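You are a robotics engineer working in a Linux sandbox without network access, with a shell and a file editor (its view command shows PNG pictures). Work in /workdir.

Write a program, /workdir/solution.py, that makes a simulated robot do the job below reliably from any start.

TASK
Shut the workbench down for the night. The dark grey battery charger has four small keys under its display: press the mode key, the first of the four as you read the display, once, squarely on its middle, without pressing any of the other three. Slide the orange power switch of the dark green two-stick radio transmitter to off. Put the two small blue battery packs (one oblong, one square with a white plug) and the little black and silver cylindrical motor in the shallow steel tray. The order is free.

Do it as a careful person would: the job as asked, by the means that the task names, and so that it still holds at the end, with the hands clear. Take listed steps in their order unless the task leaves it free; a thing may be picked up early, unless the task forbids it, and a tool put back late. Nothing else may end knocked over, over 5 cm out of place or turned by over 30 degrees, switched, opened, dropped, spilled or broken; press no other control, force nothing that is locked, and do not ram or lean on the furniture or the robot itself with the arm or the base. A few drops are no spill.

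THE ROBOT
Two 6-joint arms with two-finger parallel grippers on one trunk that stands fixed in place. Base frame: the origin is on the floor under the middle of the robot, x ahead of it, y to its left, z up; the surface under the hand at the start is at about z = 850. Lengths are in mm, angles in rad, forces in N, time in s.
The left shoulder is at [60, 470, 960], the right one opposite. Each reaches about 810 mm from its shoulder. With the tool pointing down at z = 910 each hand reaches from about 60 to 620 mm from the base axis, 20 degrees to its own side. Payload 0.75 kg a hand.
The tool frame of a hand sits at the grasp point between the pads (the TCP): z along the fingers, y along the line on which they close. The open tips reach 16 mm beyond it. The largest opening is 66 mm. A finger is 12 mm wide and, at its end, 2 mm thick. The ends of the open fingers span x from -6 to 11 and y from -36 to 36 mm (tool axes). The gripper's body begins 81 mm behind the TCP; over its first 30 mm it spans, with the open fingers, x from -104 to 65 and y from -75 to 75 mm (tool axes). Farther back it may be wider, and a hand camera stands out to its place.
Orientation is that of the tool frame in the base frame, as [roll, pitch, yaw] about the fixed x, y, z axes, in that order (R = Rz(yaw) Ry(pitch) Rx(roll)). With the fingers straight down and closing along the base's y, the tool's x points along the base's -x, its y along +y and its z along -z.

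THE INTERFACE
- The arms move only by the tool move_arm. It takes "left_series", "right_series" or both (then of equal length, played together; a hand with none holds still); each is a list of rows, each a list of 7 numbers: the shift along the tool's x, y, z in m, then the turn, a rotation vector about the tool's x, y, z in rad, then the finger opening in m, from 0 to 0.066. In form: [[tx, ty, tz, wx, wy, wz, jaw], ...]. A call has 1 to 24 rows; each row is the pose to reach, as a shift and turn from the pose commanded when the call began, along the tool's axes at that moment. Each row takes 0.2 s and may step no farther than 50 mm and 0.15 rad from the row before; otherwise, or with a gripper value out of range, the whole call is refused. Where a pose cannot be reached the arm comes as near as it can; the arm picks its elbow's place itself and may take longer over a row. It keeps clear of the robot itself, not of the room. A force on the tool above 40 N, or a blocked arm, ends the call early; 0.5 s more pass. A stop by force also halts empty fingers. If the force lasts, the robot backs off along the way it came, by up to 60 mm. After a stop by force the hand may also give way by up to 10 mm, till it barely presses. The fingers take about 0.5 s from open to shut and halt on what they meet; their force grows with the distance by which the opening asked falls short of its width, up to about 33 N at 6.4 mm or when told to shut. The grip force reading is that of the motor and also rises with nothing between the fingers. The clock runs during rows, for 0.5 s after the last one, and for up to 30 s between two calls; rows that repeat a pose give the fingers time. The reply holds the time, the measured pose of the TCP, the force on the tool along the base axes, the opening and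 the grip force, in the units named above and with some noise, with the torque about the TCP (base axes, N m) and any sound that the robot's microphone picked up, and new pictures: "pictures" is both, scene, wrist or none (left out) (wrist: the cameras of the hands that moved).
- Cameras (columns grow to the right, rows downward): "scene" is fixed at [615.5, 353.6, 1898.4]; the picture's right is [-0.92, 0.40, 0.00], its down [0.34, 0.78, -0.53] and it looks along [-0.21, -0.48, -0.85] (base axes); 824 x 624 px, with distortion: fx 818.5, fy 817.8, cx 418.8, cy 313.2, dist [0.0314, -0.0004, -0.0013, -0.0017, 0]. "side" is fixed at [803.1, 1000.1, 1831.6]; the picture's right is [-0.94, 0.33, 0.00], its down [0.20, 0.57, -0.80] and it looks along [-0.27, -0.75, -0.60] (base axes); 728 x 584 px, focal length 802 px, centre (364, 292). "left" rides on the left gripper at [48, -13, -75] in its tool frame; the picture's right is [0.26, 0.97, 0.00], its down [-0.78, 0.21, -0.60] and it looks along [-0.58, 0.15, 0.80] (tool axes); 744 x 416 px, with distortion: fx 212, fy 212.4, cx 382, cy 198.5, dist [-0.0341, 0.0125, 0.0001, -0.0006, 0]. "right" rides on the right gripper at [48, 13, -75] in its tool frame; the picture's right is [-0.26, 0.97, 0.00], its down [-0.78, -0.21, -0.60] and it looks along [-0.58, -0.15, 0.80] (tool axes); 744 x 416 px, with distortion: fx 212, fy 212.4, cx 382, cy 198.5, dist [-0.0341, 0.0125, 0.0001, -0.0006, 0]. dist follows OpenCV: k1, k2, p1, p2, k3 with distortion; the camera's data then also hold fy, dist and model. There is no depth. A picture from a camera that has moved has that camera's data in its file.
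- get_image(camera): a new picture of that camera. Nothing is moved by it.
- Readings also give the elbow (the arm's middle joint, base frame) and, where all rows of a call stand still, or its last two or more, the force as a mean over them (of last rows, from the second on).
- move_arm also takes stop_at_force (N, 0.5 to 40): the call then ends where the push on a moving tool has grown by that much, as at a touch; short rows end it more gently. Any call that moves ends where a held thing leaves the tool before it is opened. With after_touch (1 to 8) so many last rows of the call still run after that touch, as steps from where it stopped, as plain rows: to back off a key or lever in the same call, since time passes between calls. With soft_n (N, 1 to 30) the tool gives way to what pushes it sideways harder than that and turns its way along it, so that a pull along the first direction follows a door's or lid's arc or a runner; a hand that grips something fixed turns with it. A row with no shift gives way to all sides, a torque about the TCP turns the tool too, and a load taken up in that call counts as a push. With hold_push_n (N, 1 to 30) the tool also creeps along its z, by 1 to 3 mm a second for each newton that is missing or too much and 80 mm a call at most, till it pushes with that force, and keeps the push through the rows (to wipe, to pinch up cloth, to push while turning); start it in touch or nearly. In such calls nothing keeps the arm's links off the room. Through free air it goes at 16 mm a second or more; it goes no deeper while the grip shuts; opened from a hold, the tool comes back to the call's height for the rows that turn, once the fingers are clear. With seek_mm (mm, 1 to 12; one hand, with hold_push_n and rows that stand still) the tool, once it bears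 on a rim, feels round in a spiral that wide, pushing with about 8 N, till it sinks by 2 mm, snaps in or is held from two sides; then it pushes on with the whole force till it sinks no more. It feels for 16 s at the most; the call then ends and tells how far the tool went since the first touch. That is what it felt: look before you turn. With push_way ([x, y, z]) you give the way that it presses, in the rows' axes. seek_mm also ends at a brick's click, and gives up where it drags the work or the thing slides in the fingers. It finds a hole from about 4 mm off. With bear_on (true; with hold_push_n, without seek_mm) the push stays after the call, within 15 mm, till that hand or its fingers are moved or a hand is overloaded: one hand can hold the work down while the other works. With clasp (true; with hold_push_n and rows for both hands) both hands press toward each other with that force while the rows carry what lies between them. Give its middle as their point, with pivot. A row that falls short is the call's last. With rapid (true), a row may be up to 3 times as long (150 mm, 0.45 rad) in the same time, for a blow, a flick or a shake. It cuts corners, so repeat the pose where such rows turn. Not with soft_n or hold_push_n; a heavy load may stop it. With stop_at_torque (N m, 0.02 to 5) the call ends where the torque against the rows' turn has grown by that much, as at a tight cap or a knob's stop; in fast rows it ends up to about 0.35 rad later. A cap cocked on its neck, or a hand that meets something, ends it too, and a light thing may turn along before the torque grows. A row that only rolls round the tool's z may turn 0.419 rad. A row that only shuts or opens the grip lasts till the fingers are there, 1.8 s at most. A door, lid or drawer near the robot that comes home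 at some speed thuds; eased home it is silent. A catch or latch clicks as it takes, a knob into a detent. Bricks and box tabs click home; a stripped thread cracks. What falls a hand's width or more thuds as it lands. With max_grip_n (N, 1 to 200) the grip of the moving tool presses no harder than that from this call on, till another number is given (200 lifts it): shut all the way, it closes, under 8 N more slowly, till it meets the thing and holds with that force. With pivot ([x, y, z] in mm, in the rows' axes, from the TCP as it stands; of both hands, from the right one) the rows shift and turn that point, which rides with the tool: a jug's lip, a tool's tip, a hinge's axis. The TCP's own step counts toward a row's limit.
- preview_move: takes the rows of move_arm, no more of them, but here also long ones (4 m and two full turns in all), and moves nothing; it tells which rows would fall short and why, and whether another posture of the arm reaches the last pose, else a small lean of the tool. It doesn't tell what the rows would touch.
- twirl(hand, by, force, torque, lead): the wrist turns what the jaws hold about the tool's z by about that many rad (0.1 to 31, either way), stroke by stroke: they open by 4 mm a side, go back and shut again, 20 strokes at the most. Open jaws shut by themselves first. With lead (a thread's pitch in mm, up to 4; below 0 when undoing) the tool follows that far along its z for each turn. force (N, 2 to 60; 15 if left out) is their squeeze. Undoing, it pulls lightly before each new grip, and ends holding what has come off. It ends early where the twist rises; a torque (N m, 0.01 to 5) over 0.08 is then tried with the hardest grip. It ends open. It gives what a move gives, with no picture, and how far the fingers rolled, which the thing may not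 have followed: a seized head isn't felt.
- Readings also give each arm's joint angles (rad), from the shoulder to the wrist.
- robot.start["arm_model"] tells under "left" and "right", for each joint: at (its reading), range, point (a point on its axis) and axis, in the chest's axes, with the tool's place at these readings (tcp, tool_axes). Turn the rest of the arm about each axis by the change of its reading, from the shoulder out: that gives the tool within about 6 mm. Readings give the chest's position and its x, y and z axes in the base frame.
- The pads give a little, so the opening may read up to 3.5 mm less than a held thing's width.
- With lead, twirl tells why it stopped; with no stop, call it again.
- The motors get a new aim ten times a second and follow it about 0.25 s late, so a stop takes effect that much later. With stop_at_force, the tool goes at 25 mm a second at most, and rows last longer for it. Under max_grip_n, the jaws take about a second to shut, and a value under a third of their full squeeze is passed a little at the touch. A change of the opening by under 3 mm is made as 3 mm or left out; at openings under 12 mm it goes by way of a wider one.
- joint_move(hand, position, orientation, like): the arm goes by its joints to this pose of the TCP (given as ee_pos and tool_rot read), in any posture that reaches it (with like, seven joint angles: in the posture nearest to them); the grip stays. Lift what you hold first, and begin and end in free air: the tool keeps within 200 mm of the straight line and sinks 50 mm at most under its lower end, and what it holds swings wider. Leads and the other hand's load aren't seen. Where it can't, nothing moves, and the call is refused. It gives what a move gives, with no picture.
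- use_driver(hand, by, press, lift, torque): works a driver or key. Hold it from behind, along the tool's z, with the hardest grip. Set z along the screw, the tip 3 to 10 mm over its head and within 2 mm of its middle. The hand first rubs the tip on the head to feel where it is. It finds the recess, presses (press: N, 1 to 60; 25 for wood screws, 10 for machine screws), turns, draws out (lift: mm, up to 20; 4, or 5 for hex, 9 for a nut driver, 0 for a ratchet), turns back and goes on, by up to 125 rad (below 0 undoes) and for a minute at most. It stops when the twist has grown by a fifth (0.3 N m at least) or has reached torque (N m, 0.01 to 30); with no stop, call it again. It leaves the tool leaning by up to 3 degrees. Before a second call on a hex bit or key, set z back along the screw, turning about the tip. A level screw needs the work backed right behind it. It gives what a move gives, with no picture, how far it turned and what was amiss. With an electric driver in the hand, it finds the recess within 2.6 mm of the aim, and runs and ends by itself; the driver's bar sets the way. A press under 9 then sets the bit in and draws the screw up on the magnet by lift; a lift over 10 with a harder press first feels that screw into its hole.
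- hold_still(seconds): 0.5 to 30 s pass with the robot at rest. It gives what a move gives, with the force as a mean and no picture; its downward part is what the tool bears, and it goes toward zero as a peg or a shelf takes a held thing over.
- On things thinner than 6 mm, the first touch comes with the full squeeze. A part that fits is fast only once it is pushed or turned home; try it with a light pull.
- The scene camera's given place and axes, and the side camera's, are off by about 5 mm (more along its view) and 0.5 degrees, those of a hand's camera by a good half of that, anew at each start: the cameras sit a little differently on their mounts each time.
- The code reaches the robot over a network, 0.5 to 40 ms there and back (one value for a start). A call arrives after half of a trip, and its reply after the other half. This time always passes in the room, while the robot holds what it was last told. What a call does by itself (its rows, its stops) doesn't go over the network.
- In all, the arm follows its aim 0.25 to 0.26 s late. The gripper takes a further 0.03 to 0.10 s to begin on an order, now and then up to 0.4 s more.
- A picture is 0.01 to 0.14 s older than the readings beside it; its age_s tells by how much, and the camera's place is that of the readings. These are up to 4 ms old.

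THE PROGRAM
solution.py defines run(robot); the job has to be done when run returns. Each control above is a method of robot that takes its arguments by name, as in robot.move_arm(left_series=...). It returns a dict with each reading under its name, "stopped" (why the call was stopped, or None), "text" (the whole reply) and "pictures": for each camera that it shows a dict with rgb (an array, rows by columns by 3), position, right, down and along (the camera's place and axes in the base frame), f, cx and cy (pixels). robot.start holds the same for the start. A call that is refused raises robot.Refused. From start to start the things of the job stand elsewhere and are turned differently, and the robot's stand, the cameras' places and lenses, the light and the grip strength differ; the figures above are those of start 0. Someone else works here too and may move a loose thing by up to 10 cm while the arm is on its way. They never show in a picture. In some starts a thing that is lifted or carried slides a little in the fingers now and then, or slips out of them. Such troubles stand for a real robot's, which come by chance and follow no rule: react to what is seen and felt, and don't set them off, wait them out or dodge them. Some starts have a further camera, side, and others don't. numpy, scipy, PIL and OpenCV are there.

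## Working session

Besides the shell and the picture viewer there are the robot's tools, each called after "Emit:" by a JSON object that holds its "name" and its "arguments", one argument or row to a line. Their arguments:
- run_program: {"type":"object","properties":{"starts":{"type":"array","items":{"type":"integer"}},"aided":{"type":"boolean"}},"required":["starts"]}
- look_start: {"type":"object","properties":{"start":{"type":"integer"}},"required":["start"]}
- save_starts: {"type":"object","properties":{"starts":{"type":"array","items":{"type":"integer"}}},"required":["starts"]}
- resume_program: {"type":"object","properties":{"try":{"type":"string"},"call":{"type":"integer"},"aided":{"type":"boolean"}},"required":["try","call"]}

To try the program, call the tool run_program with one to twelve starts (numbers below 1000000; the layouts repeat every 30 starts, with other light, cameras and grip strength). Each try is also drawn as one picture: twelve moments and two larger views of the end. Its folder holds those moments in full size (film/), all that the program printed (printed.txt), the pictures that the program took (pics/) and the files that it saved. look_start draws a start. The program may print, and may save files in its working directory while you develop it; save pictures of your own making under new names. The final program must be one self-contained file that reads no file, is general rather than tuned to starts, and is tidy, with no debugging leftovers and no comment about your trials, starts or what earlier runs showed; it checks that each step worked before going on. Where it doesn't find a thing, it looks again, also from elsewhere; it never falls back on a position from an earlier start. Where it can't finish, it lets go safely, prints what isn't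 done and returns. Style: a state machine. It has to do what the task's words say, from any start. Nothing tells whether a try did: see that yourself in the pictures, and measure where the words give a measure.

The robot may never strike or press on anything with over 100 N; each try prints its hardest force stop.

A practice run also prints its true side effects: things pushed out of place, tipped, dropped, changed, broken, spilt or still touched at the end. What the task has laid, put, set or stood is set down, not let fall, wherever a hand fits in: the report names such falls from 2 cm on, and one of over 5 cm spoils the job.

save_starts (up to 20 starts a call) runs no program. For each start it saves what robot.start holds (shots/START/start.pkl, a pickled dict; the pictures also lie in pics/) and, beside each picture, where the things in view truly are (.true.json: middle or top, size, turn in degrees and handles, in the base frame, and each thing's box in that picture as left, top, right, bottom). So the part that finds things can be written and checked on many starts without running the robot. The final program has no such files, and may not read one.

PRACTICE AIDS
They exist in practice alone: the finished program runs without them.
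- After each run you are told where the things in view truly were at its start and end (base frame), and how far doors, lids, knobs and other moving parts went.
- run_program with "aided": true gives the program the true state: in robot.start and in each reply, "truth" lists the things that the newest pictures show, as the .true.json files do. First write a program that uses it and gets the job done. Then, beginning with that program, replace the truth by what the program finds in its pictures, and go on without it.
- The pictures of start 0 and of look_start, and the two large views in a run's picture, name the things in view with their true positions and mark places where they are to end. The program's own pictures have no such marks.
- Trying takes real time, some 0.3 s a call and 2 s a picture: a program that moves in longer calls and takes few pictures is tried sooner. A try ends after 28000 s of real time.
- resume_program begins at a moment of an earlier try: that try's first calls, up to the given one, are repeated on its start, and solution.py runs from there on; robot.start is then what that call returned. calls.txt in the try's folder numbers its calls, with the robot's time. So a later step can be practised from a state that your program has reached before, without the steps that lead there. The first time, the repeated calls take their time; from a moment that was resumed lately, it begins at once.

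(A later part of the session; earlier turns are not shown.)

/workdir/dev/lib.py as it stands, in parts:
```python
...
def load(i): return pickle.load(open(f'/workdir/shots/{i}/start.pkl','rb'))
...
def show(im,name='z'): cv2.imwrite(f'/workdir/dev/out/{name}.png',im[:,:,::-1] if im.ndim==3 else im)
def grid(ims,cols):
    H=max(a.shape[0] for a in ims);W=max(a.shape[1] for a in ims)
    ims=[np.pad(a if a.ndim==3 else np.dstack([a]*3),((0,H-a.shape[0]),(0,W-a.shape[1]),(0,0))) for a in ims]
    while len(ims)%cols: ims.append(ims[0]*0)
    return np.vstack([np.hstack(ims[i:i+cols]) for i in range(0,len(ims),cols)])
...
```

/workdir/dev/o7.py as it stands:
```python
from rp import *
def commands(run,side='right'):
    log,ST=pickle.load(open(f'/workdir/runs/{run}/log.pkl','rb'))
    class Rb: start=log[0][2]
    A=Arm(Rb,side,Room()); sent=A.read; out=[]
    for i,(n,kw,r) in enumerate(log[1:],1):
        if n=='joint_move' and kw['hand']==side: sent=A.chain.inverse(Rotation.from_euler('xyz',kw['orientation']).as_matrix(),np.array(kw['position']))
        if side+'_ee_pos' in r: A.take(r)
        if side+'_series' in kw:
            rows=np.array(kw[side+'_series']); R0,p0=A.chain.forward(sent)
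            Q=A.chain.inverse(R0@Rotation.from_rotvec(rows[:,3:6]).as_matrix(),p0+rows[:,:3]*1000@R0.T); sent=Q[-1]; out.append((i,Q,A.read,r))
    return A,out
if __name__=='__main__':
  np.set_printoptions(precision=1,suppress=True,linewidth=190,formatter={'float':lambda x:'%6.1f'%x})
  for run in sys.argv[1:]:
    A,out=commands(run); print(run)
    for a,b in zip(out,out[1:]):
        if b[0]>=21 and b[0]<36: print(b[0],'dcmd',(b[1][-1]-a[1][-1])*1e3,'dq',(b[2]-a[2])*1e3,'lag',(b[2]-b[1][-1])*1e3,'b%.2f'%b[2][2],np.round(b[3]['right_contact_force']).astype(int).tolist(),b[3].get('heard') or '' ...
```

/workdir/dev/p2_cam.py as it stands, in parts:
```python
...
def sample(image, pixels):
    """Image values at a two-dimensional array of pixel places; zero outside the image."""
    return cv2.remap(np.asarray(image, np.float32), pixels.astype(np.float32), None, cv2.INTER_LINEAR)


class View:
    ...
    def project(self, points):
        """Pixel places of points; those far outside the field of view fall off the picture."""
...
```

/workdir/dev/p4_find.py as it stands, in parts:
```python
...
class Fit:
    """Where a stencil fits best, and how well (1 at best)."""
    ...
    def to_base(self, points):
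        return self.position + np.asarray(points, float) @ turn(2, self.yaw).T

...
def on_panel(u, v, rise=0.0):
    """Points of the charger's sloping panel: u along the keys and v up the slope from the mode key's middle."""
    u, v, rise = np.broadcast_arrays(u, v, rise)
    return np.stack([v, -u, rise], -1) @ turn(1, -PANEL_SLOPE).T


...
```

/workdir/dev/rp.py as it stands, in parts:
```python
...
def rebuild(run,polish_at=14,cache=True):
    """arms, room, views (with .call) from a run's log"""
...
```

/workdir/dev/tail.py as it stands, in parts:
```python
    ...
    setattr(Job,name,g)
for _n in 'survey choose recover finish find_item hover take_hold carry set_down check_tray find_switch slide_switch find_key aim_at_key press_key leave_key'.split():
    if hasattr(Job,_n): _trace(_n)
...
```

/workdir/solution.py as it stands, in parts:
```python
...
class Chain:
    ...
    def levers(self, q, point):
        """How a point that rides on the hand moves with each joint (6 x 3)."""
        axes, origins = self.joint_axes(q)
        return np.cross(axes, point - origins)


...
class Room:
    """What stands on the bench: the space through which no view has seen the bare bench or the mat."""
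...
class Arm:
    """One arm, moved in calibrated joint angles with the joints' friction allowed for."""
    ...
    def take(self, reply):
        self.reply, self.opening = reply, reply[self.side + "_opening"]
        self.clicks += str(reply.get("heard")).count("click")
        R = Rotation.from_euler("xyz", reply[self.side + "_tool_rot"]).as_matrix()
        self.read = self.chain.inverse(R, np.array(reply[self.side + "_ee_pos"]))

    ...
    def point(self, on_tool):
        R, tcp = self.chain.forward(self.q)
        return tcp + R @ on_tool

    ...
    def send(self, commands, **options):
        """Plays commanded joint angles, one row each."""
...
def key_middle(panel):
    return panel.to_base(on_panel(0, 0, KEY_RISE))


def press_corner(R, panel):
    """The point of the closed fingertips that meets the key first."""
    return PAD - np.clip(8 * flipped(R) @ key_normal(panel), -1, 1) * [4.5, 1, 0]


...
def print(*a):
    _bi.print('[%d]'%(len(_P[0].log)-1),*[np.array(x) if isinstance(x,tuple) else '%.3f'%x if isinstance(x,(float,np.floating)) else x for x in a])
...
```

Emit:
{"name": "run_program", "arguments": {
  "starts": [18,21,2],
  "aided": true
}}

```text
start 18: the program ran to its end; ended at 146 s after 37 calls; force stops 0; side effects: none; picture: runs/015_start18/film.png
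truly, at the start (base frame, mm): charger mode key middle [809.0, -312.0, 883.0], slid to -0.0 (shut 0.0, open 1.0); radio power switch middle [456.0, 64.0, 892.0], slid to 10.0 (shut 0.0, open 10.0); flat battery pack middle [496.0, -271.0, 856.0], turned -15.0 degrees; steel parts tray top [470.0, -166.0, 852.0], turned -90.0 degrees; small battery pack middle [313.0, -83.0, 855.0], turned 179.0 degrees; brushless motor middle [369.0, -276.0, 858.0], turned -72.0 degrees; charger minus key middle [811.0, -330.0, 883.0], slid to -0.0 (shut 0.0, open 1.0); charger plus key middle [814.0, -348.0, 883.0], slid to -0.0 (shut 0.0, open 1.0); charger start key middle [816.0, -365.0, 883.0], slid to -0.0 (shut 0.0, open 1.0); steering stick middle [484.0, 18.0, 913.0], turned to 0.0 degrees (shut 0.0, open 25.0); throttle stick middle [484.0, 110.0, 913.0], turned to -0.0 degrees (shut 0.0, open 25.0); radio transmitter middle [484.0, 64.0, 869.0], turned -90.0 degrees; steel parts tray middle [470.0, -166.0, 860.0], turned -90.0 degrees; cleaning brush middle [630.0, 134.0, 867.0], turned -10.0 degrees
truly, at the end (base frame, mm): charger mode key middle [809.0, -312.0, 883.0], slid to -0.0 (shut 0.0, open 1.0); radio power switch middle [456.0, 64.0, 892.0], slid to 10.0 (shut 0.0, open 10.0); flat battery pack middle [496.0, -271.0, 856.0], turned -15.0 degrees; steel parts tray top [470.0, -166.0, 852.0], turned -90.0 degrees; small battery pack middle [313.0, -83.0, 855.0], turned 179.0 degrees; brushless motor middle [369.0, -276.0, 858.0], turned -72.0 degrees; charger minus key middle [811.0, -330.0, 883.0], slid to -0.0 (shut 0.0, open 1.0); charger plus key middle [814.0, -348.0, 883.0], slid to -0.0 (shut 0.0, open 1.0); charger start key middle [817.0, -365.0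, 883.0], slid to -0.0 (shut 0.0, open 1.0); steering tie rod middle [616.0, -432.0, 957.0], turned to -0.0 degrees (shut 0.0, open 30.0); front left wheel middle [631.0, -482.0, 938.0], turned to -0.0 degrees (shut 0.0, open 360.0)
truly, parts that move: charger mode key slides from 0 (shut) to 1 (open) mm: -0 at the start, -0 to 1.2 on the way, -0 at the end; radio power switch slides from 0 (shut) to 10 (open) mm: 10 at the start, 10 to 10 on the way, 10 at the end; charger minus key slides from 0 (shut) to 1 (open) mm: -0 at the start, -0 to -0 on the way, -0 at the end; charger plus key slides from 0 (shut) to 1 (open) mm: -0 at the start, -0 to -0 on the way, -0 at the end; charger start key slides from 0 (shut) to 1 (open) mm: -0 at the start, -0 to -0 on the way, -0 at the end; steering stick turns from 0 (shut) to 25 (open) degrees: 0 at the start, 0 to 0 on the way, 0 at the end; throttle stick turns from 0 (shut) to 25 (open) degrees: -0 at the start, -0 to -0 on the way, -0 at the end; steering tie rod turns from 0 (shut) to 30 (open) degrees: -0 at the start, -0 to -0 on the way, -0 at the end
[19] car [ 709.5 -424.   952. ] 1 0.43
[20] in tray {}
[21] panel [ 813.2 -303.2  882.5] 8 0.07 314
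[21] car [ 709.5 -424.   952. ] 1 0.43
[23] panel [ 814.5 -304.4  881.6] 9 0.27 163
[24] panel [ 815.2 -303.9  881.6] 9 0.34 139
[25] creep [11.6 12.4]
[26] creep [11.1  4.1]
[27] aim [9.4 2.1]
[28] aim [8.2 0.7]
[29] aim [8.7 0.5]
[30] heard: click, click
[30]     [2.  0.7 0.8]
[30] press [1.7 1.4]
[31]     [2.  0.7 2.7]
[31] lift [3.3 0.7] 0.047
[31]     [2.  0.7 2.7]
[32]     [ 4.8 -0.5  7.1]
[32] lift [8.6 0.8] 0.049
[32]     [ 4.8 -0.5  7.1]
[33] alike 0.579
[37] The workbench is shut down.
[37] cpu 88

start 21: the program ran to its end; ended at 142 s after 37 calls; force stops 0; side effects: none; picture: runs/015_start21/film.png
truly, at the start (base frame, mm): charger mode key middle [759.0, -212.0, 883.0], slid to -0.0 (shut 0.0, open 1.0); radio power switch middle [498.0, 230.0, 892.0], slid to 10.0 (shut 0.0, open 10.0); flat battery pack middle [363.0, 24.0, 856.0], turned 5.0 degrees; steel parts tray top [512.0, 0.0, 852.0], turned -90.0 degrees; small battery pack middle [433.0, 54.0, 855.0], turned 123.0 degrees; brushless motor middle [488.0, -192.0, 858.0], turned 122.0 degrees; charger minus key middle [761.0, -230.0, 883.0], slid to -0.0 (shut 0.0, open 1.0); charger plus key middle [764.0, -248.0, 883.0], slid to -0.0 (shut 0.0, open 1.0); charger start key middle [766.0, -265.0, 883.0], slid to -0.0 (shut 0.0, open 1.0); steering stick middle [526.0, 184.0, 913.0], turned to 0.0 degrees (shut 0.0, open 25.0); radio transmitter middle [526.0, 230.0, 869.0], turned -90.0 degrees; throttle stick middle [526.0, 276.0, 913.0], turned to -0.0 degrees (shut 0.0, open 25.0); steel parts tray middle [512.0, 0.0, 860.0], turned -90.0 degrees; front left wheel middle [581.0, -382.0, 938.0], turned to -0.0 degrees (shut 0.0, open 360.0)
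truly, at the end (base frame, mm): charger mode key middle [759.0, -212.0, 883.0], slid to -0.0 (shut 0.0, open 1.0); radio power switch middle [498.0, 230.0, 892.0], slid to 10.0 (shut 0.0, open 10.0); flat battery pack middle [363.0, 24.0, 856.0], turned 5.0 degrees; steel parts tray top [512.0, 0.0, 852.0], turned -90.0 degrees; small battery pack middle [433.0, 54.0, 855.0], turned 123.0 degrees; brushless motor middle [488.0, -192.0, 858.0], turned 122.0 degrees; charger minus key middle [761.0, -230.0, 883.0], slid to -0.0 (shut 0.0, open 1.0); charger plus key middle [764.0, -248.0, 883.0], slid to -0.0 (shut 0.0, open 1.0); charger start key middle [766.0, -265.0, 883.0], slid to -0.0 (shut 0.0, open 1.0); front left wheel middle [581.0, -382.0, 938.0], turned to -0.0 degrees (shut 0.0, open 360.0); steering tie rod middle [566.0, -332.0, 957.0], turned to -0.0 degrees (shut 0.0, open 30.0); steering servo arm middle [573.0, -334.0, 962.0], turned to 0.0 degrees (shut 0.0, open 30.0); charge lead socket middle [594.0, -484.0, 857.0], turned 49.0 degrees
truly, parts that move: charger mode key slides from 0 (shut) to 1 (open) mm: -0 at the start, -0 to 1.2 on the way, -0 at the end; radio power switch slides from 0 (shut) to 10 (open) mm: 10 at the start, 10 to 10 on the way, 10 at the end; charger minus key slides from 0 (shut) to 1 (open) mm: -0 at the start, -0 to -0 on the way, -0 at the end; charger plus key slides from 0 (shut) to 1 (open) mm: -0 at the start, -0 to -0 on the way, -0 at the end; charger start key slides from 0 (shut) to 1 (open) mm: -0 at the start, -0 to -0 on the way, -0 at the end; steering stick turns from 0 (shut) to 25 (open) degrees: 0 at the start, 0 to 0 on the way, 0 at the end; throttle stick turns from 0 (shut) to 25 (open) degrees: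 -0 at the start, -0 to -0 on the way, -0 at the end; front left wheel turns from 0 (shut) to 360 (open) degrees: -0 at the start, -0 to -0 on the way, -0 at the end
[20] car [ 656. -337.  952.] -1 0.46
[21] in tray {}
[22] panel [ 761.5 -220.2  882.5] 10 0.08 313
[22] car [ 656. -337.  952.] -1 0.45
[24] panel [ 759.6 -219.7  883.6] 9 0.22 156
[25] panel [ 760.  -218.8  884.8] 7 0.19 131
[26] creep [11.4 12.8]
[27] creep [10.9  3. ]
[28] aim [9.7 0.5]
[29] press [-1.2  0.2]
[30] heard: click
[30]     [-0.8 -0.  -2.3]
[30] press [-2.4  0.5]
[31]     [0.7 0.3 2.1]
[31] lift [2.1 0.6] 0.046
[31]     [0.7 0.3 2.1]
[32]     [2.7 0.7 5.6]
[32] lift [6.2 0.7] 0.053
[32]     [2.7 0.7 5.6]
[33]     [ 4.8 -0.3  9.4]
[33] lift [10.5  1. ] 0.060
[33]     [ 4.8 -0.3  9.4]
[34] alike 0.511
[37] The workbench is shut down.
[37] cpu 89

start 2: the program ran to its end; ended at 139 s after 33 calls; force stops 0; side effects: none; picture: runs/015_start2/film.png
truly, at the start (base frame, mm): charger mode key middle [758.0, -262.0, 883.0], slid to -0.0 (shut 0.0, open 1.0); radio power switch middle [406.0, 2.0, 892.0], slid to 10.0 (shut 0.0, open 10.0); flat battery pack middle [323.0, -234.0, 856.0], turned -21.0 degrees; steel parts tray top [420.0, -228.0, 852.0], turned -90.0 degrees; small battery pack middle [262.0, -201.0, 855.0], turned 31.0 degrees; brushless motor middle [526.0, -359.0, 858.0], turned 15.0 degrees; charger minus key middle [761.0, -280.0, 883.0], slid to -0.0 (shut 0.0, open 1.0); charger plus key middle [764.0, -298.0, 883.0], slid to -0.0 (shut 0.0, open 1.0); charger start key middle [766.0, -316.0, 883.0], slid to -0.0 (shut 0.0, open 1.0); steering tie rod middle [566.0, -383.0, 957.0], turned to -0.0 degrees (shut 0.0, open 30.0); front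 right wheel middle [581.0, -330.0, 966.0], turned to -0.0 degrees (shut 0.0, open 360.0); right steering knuckle middle [581.0, -341.0, 963.0], turned to 0.0 degrees (shut 0.0, open 28.0); steel parts tray middle [420.0, -228.0, 860.0], turned -90.0 degrees; left steering knuckle middle [581.0, -422.0, 941.0], turned to 0.0 degrees (shut 0.0, open 28.0); front left wheel middle [581.0, -432.0, 938.0], turned to -0.0 degrees (shut 0.0, open 360.0); cream pack balance plug middle [656.0, -326.0, 988.0], turned -35.0 degrees
truly, at the end (base frame, mm): charger mode key middle [758.0, -262.0, 883.0], slid to -0.0 (shut 0.0, open 1.0); radio power switch middle [406.0, 2.0, 892.0], slid to 10.0 (shut 0.0, open 10.0); flat battery pack middle [323.0, -234.0, 856.0], turned -21.0 degrees; steel parts tray top [420.0, -228.0, 852.0], turned -90.0 degrees; small battery pack middle [262.0, -201.0, 855.0], turned 31.0 degrees; brushless motor middle [526.0, -359.0, 858.0], turned 15.0 degrees; charger minus key middle [761.0, -280.0, 883.0], slid to -0.0 (shut 0.0, open 1.0); charger plus key middle [764.0, -298.0, 883.0], slid to -0.0 (shut 0.0, open 1.0); charger start key middle [766.0, -316.0, 883.0], slid to -0.0 (shut 0.0, open 1.0); front left wheel middle [581.0, -432.0, 938.0], turned to -0.0 degrees (shut 0.0, open 360.0); steering tie rod middle [566.0, -383.0, 957.0], turned to -0.0 degrees (shut 0.0, open 30.0); left steering knuckle middle [581.0, -422.0, 941.0], turned to 0.0 degrees (shut 0.0, open 28.0); steering servo arm middle [573.0, -384.0, 962.0], turned to 0.0 degrees (shut 0.0, open 30.0); charge lead socket middle [594.0, -534.0, 857.0], turned 49.0 degrees
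truly, parts that move: charger mode key slides from 0 (shut) to 1 (open) mm: -0 at the start, -0 to 1.2 on the way, -0 at the end; radio power switch slides from 0 (shut) to 10 (open) mm: 10 at the start, 10 to 10 on the way, 10 at the end; charger minus key slides from 0 (shut) to 1 (open) mm: -0 at the start, -0 to -0 on the way, -0 at the end; charger plus key slides from 0 (shut) to 1 (open) mm: -0 at the start, -0 to -0 on the way, -0 at the end; charger start key slides from 0 (shut) to 1 (open) mm: -0 at the start, -0 to -0 on the way, -0 at the end; steering tie rod turns from 0 (shut) to 30 (open) degrees: -0 at the start, -0 to -0 on the way, -0 at the end; front right wheel turns from 0 (shut) to 360 (open) degrees: -0 at the start, -0 to -0 on the way, -0 at the end; right steering knuckle turns from 0 (shut) to 28 (open) degrees: 0 at the start, 0 to 0 on the way, 0 at the end
[19] car [ 663. -381.  952.] 359 0.39
[20] in tray {}
[21] panel [ 765.  -259.2  882.5] 9 0.11 314
[21] car [ 664. -384.  952.] 357 0.39
[23] panel [ 766.4 -260.3  880.9] 8 0.27 157
[24] panel [ 766.2 -260.5  880.9] 8 0.26 130
[25] creep [14.  11.5]
[26] creep [10.6  3.6]
[27] aim [9.2 0.3]
[28] heard: click
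[28]     [-1.7 -0.4  0.6]
[28] press [-0.3  1.8]
[29]     [ 7.1 -0.  15.1]
[29] lift [16.6  1.9] 0.039
[29]     [ 7.1 -0.  15.1]
[30] alike 0.610
[33] The workbench is shut down.
[33] cpu 89
```

```bash
cd /workdir/dev; cat > n10.py <<'E'
from rp import *
ims=[]
for run in sys.argv[1:]:
    arms,room,V,TT,log,ST=rebuild(run); ev=[e for e in ST['ev'] if e[1]=='press_key'][-1]; e=ev[3]; panel=Fit(*e['panel']); a=[e for e in ST['ev'] if e[1]=='aim_at_key'][-1][0]
    U,W=np.meshgrid(np.arange(-20,75,.3),np.arange(50,-15,-.3))
    for v in [v for v in V if v.call>a][-2:]:
        im=(255*(sample(v.rgb,v.project(panel.to_base(on_panel(U,W))))/255)**.7).astype('u1'); cv2.putText(im,run+' %d'%v.call,(3,15),0,.5,(255,255,0),1); cv2.circle(im,(67,167),2,(0,255,0),-1); ims.append(im)
show(grid(ims,4))
E
python n10.py 015_start18 015_start21 015_start2 012_start18 012_start21 012_start2
```

```text
(no output)
```

View /workdir/dev/out/z.png

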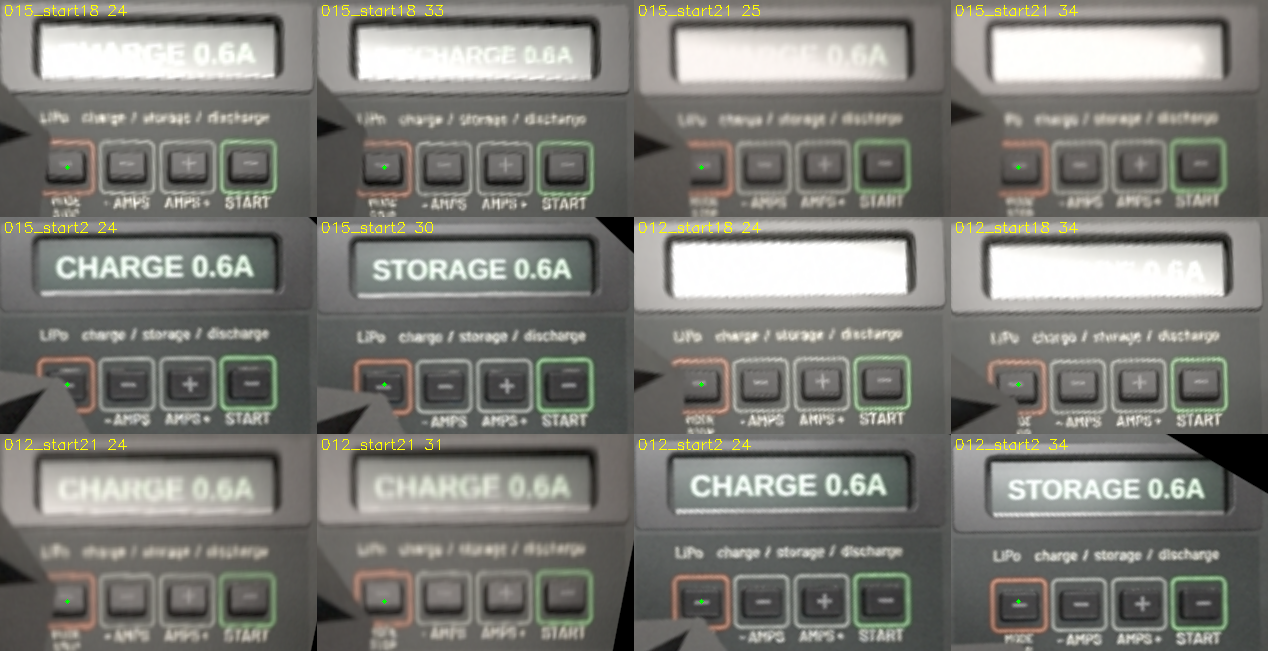

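```bash
cd /workdir/dev; cat > mkx.py <<'E'
import sys,pickle,base64
from o7 import *
run,call,body=sys.argv[1],int(sys.argv[2]),open(sys.argv[3]).read()
A,out=commands(run); o=[x for x in out if x[0]==call][0]; log,ST=pickle.load(open(f'/workdir/runs/{run}/log.pkl','rb'))
s=log[0][2]; st={k:v for k,v in s.items() if k not in('pictures','truth')}; st['pictures']={'right':{k:v for k,v in s['pictures']['right'].items() if k!='rgb'}}
e=[e for e in ST['ev'] if e[1]=='press_key'][-1][3]
src=''.join(open(f).read() for f in sorted(glob.glob('p[1-5]_*.py')))+f'''
import pickle,base64
START,SENT,EV=pickle.loads(base64.b64decode({base64.b64encode(pickle.dumps((st,o[1][-1],e)))!r}))
def setup(robot):
    class Rb: start=START
    arm=Arm(Rb,'right',Room()); arm.robot=robot; arm.take(robot.start); arm.sent=SENT; arm.jaw=0; arm.error=EV['err'][0]
    return arm,Fit(*EV['panel']),EV['plan']
'''+body
open('../solution.py','w').write(src)
E
cat > xb1.py <<'E'
def run(robot):
    arm,panel,R=setup(robot); corner=press_corner(R,panel); mid=key_middle(panel); sweep=arm.chain.levers(arm.q,mid)[1]; L=np.linalg.norm(sweep); d=sweep/L
    H=lambda:(mid-arm.point(corner))@d
    def swing(mm,per): n=max(1,int(np.ceil(abs(mm)/per))); arm.send(arm.sent+np.linspace(0,mm/L,n+1)[1:,None]*[0,1,0,0,0,0])
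    rng=np.random.default_rng(1); res={}
    for rep in range(7):
        for per in (30,6,2.5,1.2):
            h=H(); arm.clicks=0; n=0
            for st in (h+8,6,6):
                if not arm.clicks: swing(st,per); n+=1
            c=arm.clicks; hp=H(); arm.clicks=0
            swing((arm.read[1]-arm.sent[1]-0.06)*L,40)
            while H()<9: swing(-6,40)
            res.setdefault(per,[]).append('%d/%d(%.0f,%.1f,%d)'%(c,arm.clicks,h,hp,n)); arm.clicks=0
            top=H(); swing(25,40); goal=rng.uniform(6,9.5)
            while H()>min(top-1,goal): swing(2.5,40)
    for k,v in res.items(): print(k,*v)
    print(np.round((arm.point(corner)-mid+H()*d),1))
E
python mkx.py 015_start18 29 xb1.py
```

```text
(no output)
```

Emit:
{"name": "resume_program", "arguments": {
  "try": "015_start18",
  "call": 29
}}

```text
start 18: the program ran to its end; ended at 828 s after 879 calls; force stops 0; side effects: crawler tipped; pack cream tipped; crawler was pushed out of place; pack cream tap was pushed out of place; picture: runs/016_start18/film.png
truly, at the start (base frame, mm): charger mode key middle [809.0, -312.0, 883.0], slid to -0.0 (shut 0.0, open 1.0); radio power switch middle [456.0, 64.0, 892.0], slid to 10.0 (shut 0.0, open 10.0); flat battery pack middle [496.0, -271.0, 856.0], turned -15.0 degrees; steel parts tray top [470.0, -166.0, 852.0], turned -90.0 degrees; small battery pack middle [313.0, -83.0, 855.0], turned 179.0 degrees; brushless motor middle [369.0, -276.0, 858.0], turned -72.0 degrees; charger minus key middle [811.0, -330.0, 883.0], slid to -0.0 (shut 0.0, open 1.0); charger plus key middle [814.0, -348.0, 883.0], slid to -0.0 (shut 0.0, open 1.0); charger start key middle [816.0, -365.0, 883.0], slid to -0.0 (shut 0.0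, open 1.0); steering stick middle [484.0, 18.0, 913.0], turned to 0.0 degrees (shut 0.0, open 25.0); throttle stick middle [484.0, 110.0, 913.0], turned to -0.0 degrees (shut 0.0, open 25.0); radio transmitter middle [484.0, 64.0, 869.0], turned -90.0 degrees; steel parts tray middle [470.0, -166.0, 860.0], turned -90.0 degrees; cleaning brush middle [630.0, 134.0, 867.0], turned -10.0 degrees
truly, at the end (base frame, mm): charger mode key middle [809.0, -312.0, 883.0], slid to -0.0 (shut 0.0, open 1.0); radio power switch middle [456.0, 64.0, 892.0], slid to 10.0 (shut 0.0, open 10.0); flat battery pack middle [496.0, -271.0, 856.0], turned -15.0 degrees; steel parts tray top [470.0, -166.0, 852.0], turned -90.0 degrees; small battery pack middle [313.0, -83.0, 855.0], turned 179.0 degrees; brushless motor middle [369.0, -276.0, 858.0], turned -72.0 degrees; charger minus key middle [811.0, -330.0, 883.0], slid to -0.0 (shut 0.0, open 1.0); charger plus key middle [814.0, -347.0, 883.0], slid to -0.0 (shut 0.0, open 1.0); charger start key middle [817.0, -365.0, 883.0], slid to -0.0 (shut 0.0, open 1.0); cream pack plug middle [748.0, -368.0, 911.0], turned -94.0 degrees; battery strap middle [732.0, -377.0, 921.0], turned to 180.0 degrees (shut 0.0, open 180.0); pack wire middle [746.0, -382.0, 935.0]; pack wire middle [742.0, -383.0, 935.0]; balance wire middle [720.0, -389.0, 939.0]; cream pack balance plug middle [712.0, -391.0, 922.0], turned -55.0 degrees; balance wire middle [717.0, -390.0, 937.0]
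truly, parts that move: charger mode key slides from 0 (shut) to 1 (open) mm: -0 at the start, -0 to 1.2 on the way, -0 at the end; radio power switch slides from 0 (shut) to 10 (open) mm: 10 at the start, 10 to 10 on the way, 10 at the end; charger minus key slides from 0 (shut) to 1 (open) mm: -0 at the start, -0 to -0 on the way, -0 at the end; charger plus key slides from 0 (shut) to 1 (open) mm: -0 at the start, -0 to -0 on the way, -0 at the end; charger start key slides from 0 (shut) to 1 (open) mm: -0 at the start, -0 to -0 on the way, -0 at the end; steering stick turns from 0 (shut) to 25 (open) degrees: 0 at the start, 0 to 0 on the way, 0 at the end; throttle stick turns from 0 (shut) to 25 (open) degrees: -0 at the start, -0 to -0 on the way, -0 at the end; steering tie rod turns from 0 (shut) to 30 (open) degrees: -0 at the start, -0 to -0 on the way, -0 at the end
30 2/0(9,2.1,1) 1/0(7,0.0,1) 1/0(3,-0.4,1) 0/0(6,-3.7,3) 0/0(4,-2.7,3) 0/0(5,-4.0,3) 0/0(5,-4.3,3)
6 1/0(6,1.3,1) 1/0(5,0.8,1) 1/1(8,0.3,1) 0/0(5,-3.5,3) 0/0(6,-2.9,3) 0/0(6,-3.0,3) 0/0(8,-3.8,3)
2.5 1/0(8,1.2,1) 1/0(7,0.8,1) 1/0(3,-0.5,1) 0/0(5,-3.1,3) 0/0(7,-3.3,3) 0/0(6,-3.7,3) 0/0(9,-4.0,3)
1.2 2/0(6,1.1,2) 1/0(8,-0.3,1) 1/0(8,-2.0,1) 0/0(6,-3.1,3) 0/0(2,-3.8,3) 0/0(7,-3.5,3) 0/0(6,-4.3,3)
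[-31.3 -26.7   3.8]
```

```bash
cd /workdir/dev; ls; wc -l p[1-6]_*.py tail.py; cat mk; cat tail.py
```

```text
base2.py
c1.py
ed.py
ev.py
ex3.py
gap.py
k1.py
k2.py
k3.py
lib.py
m1.py
m2.py
m3.py
m4.py
m5.py
m6.py
m7.py
mk
mkx.py
model.py
n1.py
n10.py
n2.py
n3.py
n4.py
n5.py
n6.py
n7.py
n8.py
n9.py
o1.py
o2.py
o3.py
o4.py
o5.py
o6.py
o7.py
o8.py
old
out
p1_geom.py
p2_cam.py
p3_arm.py
p4_find.py
p5_plan.py
p6_job.py
reg.py
rp.py
sheet.py
t4.py
t5.py
t6.py
tail.py
x1.py
xb1.py
  140 p1_geom.py
  311 p2_cam.py
  233 p3_arm.py
  232 p4_find.py
  200 p5_plan.py
  408 p6_job.py
   37 tail.py
 1561 total
#!/bin/sh
cd /workdir/dev; cat p[1-6]_*.py tail.py > ../solution.py; python -c "import ast;ast.parse(open('/workdir/solution.py').read())"


import pickle as _pk, time as _tm, traceback as _tb, builtins as _bi
np.set_printoptions(legacy='1.25',precision=1,suppress=True,linewidth=170)
SKIP=[]; MAXREC=2; STATE={'ev':[]}; _P=[]
def print(*a):
    _bi.print('[%d]'%(len(_P[0].log)-1),*[np.array(x) if isinstance(x,tuple) else '%.3f'%x if isinstance(x,(float,np.floating)) else x for x in a])
Fit.__repr__=lambda f:'%s %.0f %.2f'%(f.position,np.degrees(f.yaw),f.score)
class _Log:
    def __init__(s,robot): s._r=robot; s.start=robot.start; s.Refused=robot.Refused; s.log=[('start',{},robot.start)]
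    def __getattr__(s,n):
        def f(**kw):
            r=getattr(s._r,n)(**kw); s.log.append((n,kw,r))
            if 'job' in STATE: STATE.setdefault('errs',{})[len(s.log)-1]=[a.error for a in STATE['job'].arms]
            if r.get('stopped'): print('STOP',r['stopped'][:200])
            for l in r['text'].split('\n'):
                if 'sound' in l or 'micro' in l or 'heard' in l: print(l[:200])
            return r
        return f
def _trace(name):
    f=getattr(Job,name)
    def g(s,*a,**k):
        STATE['ev'].append((len(_P[0].log)-1,name,s.task,dict(fits={n:(x.position,x.yaw,x.score) for n,x in s.fits.items()},panel=s.panel and (s.panel.position,s.panel.yaw,s.panel.score),plan=s.plan,err=[x.error for x in s.arms],grasp=s.grasp and (s.grasp.arm.side,s.grasp.R,s.grasp.tcp,s.grasp.cost),deliv=s.delivery and (s.delivery.R,s.delivery.tcp,s.delivery.cost))))
        if name=='recover':
            STATE['n']=STATE.get('n',0)+1
            if STATE['n']>MAXREC: raise KeyError('dev abort')
        return f(s,*a,**k)
    setattr(Job,name,g)
for _n in 'survey choose recover finish find_item hover take_hold carry set_down check_tray find_switch slide_switch find_key aim_at_key press_key leave_key'.split():
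    if hasattr(Job,_n): _trace(_n)
def run(robot):
    p=_Log(robot); _P[:]=[p]; t=_tm.process_time(); j=STATE['job']=Job(p); j.done|=set(SKIP)
    try: j.run()
    except Exception: print(_tb.format_exc()[-1200:])
    finally:
        del STATE['job']; STATE['err']=[a.error for a in j.arms]; STATE['free']=np.packbits(j.room.free)
        print('cpu %.0f'%(_tm.process_time()-t)); _pk.dump((p.log,STATE),open('log.pkl','wb'))
```

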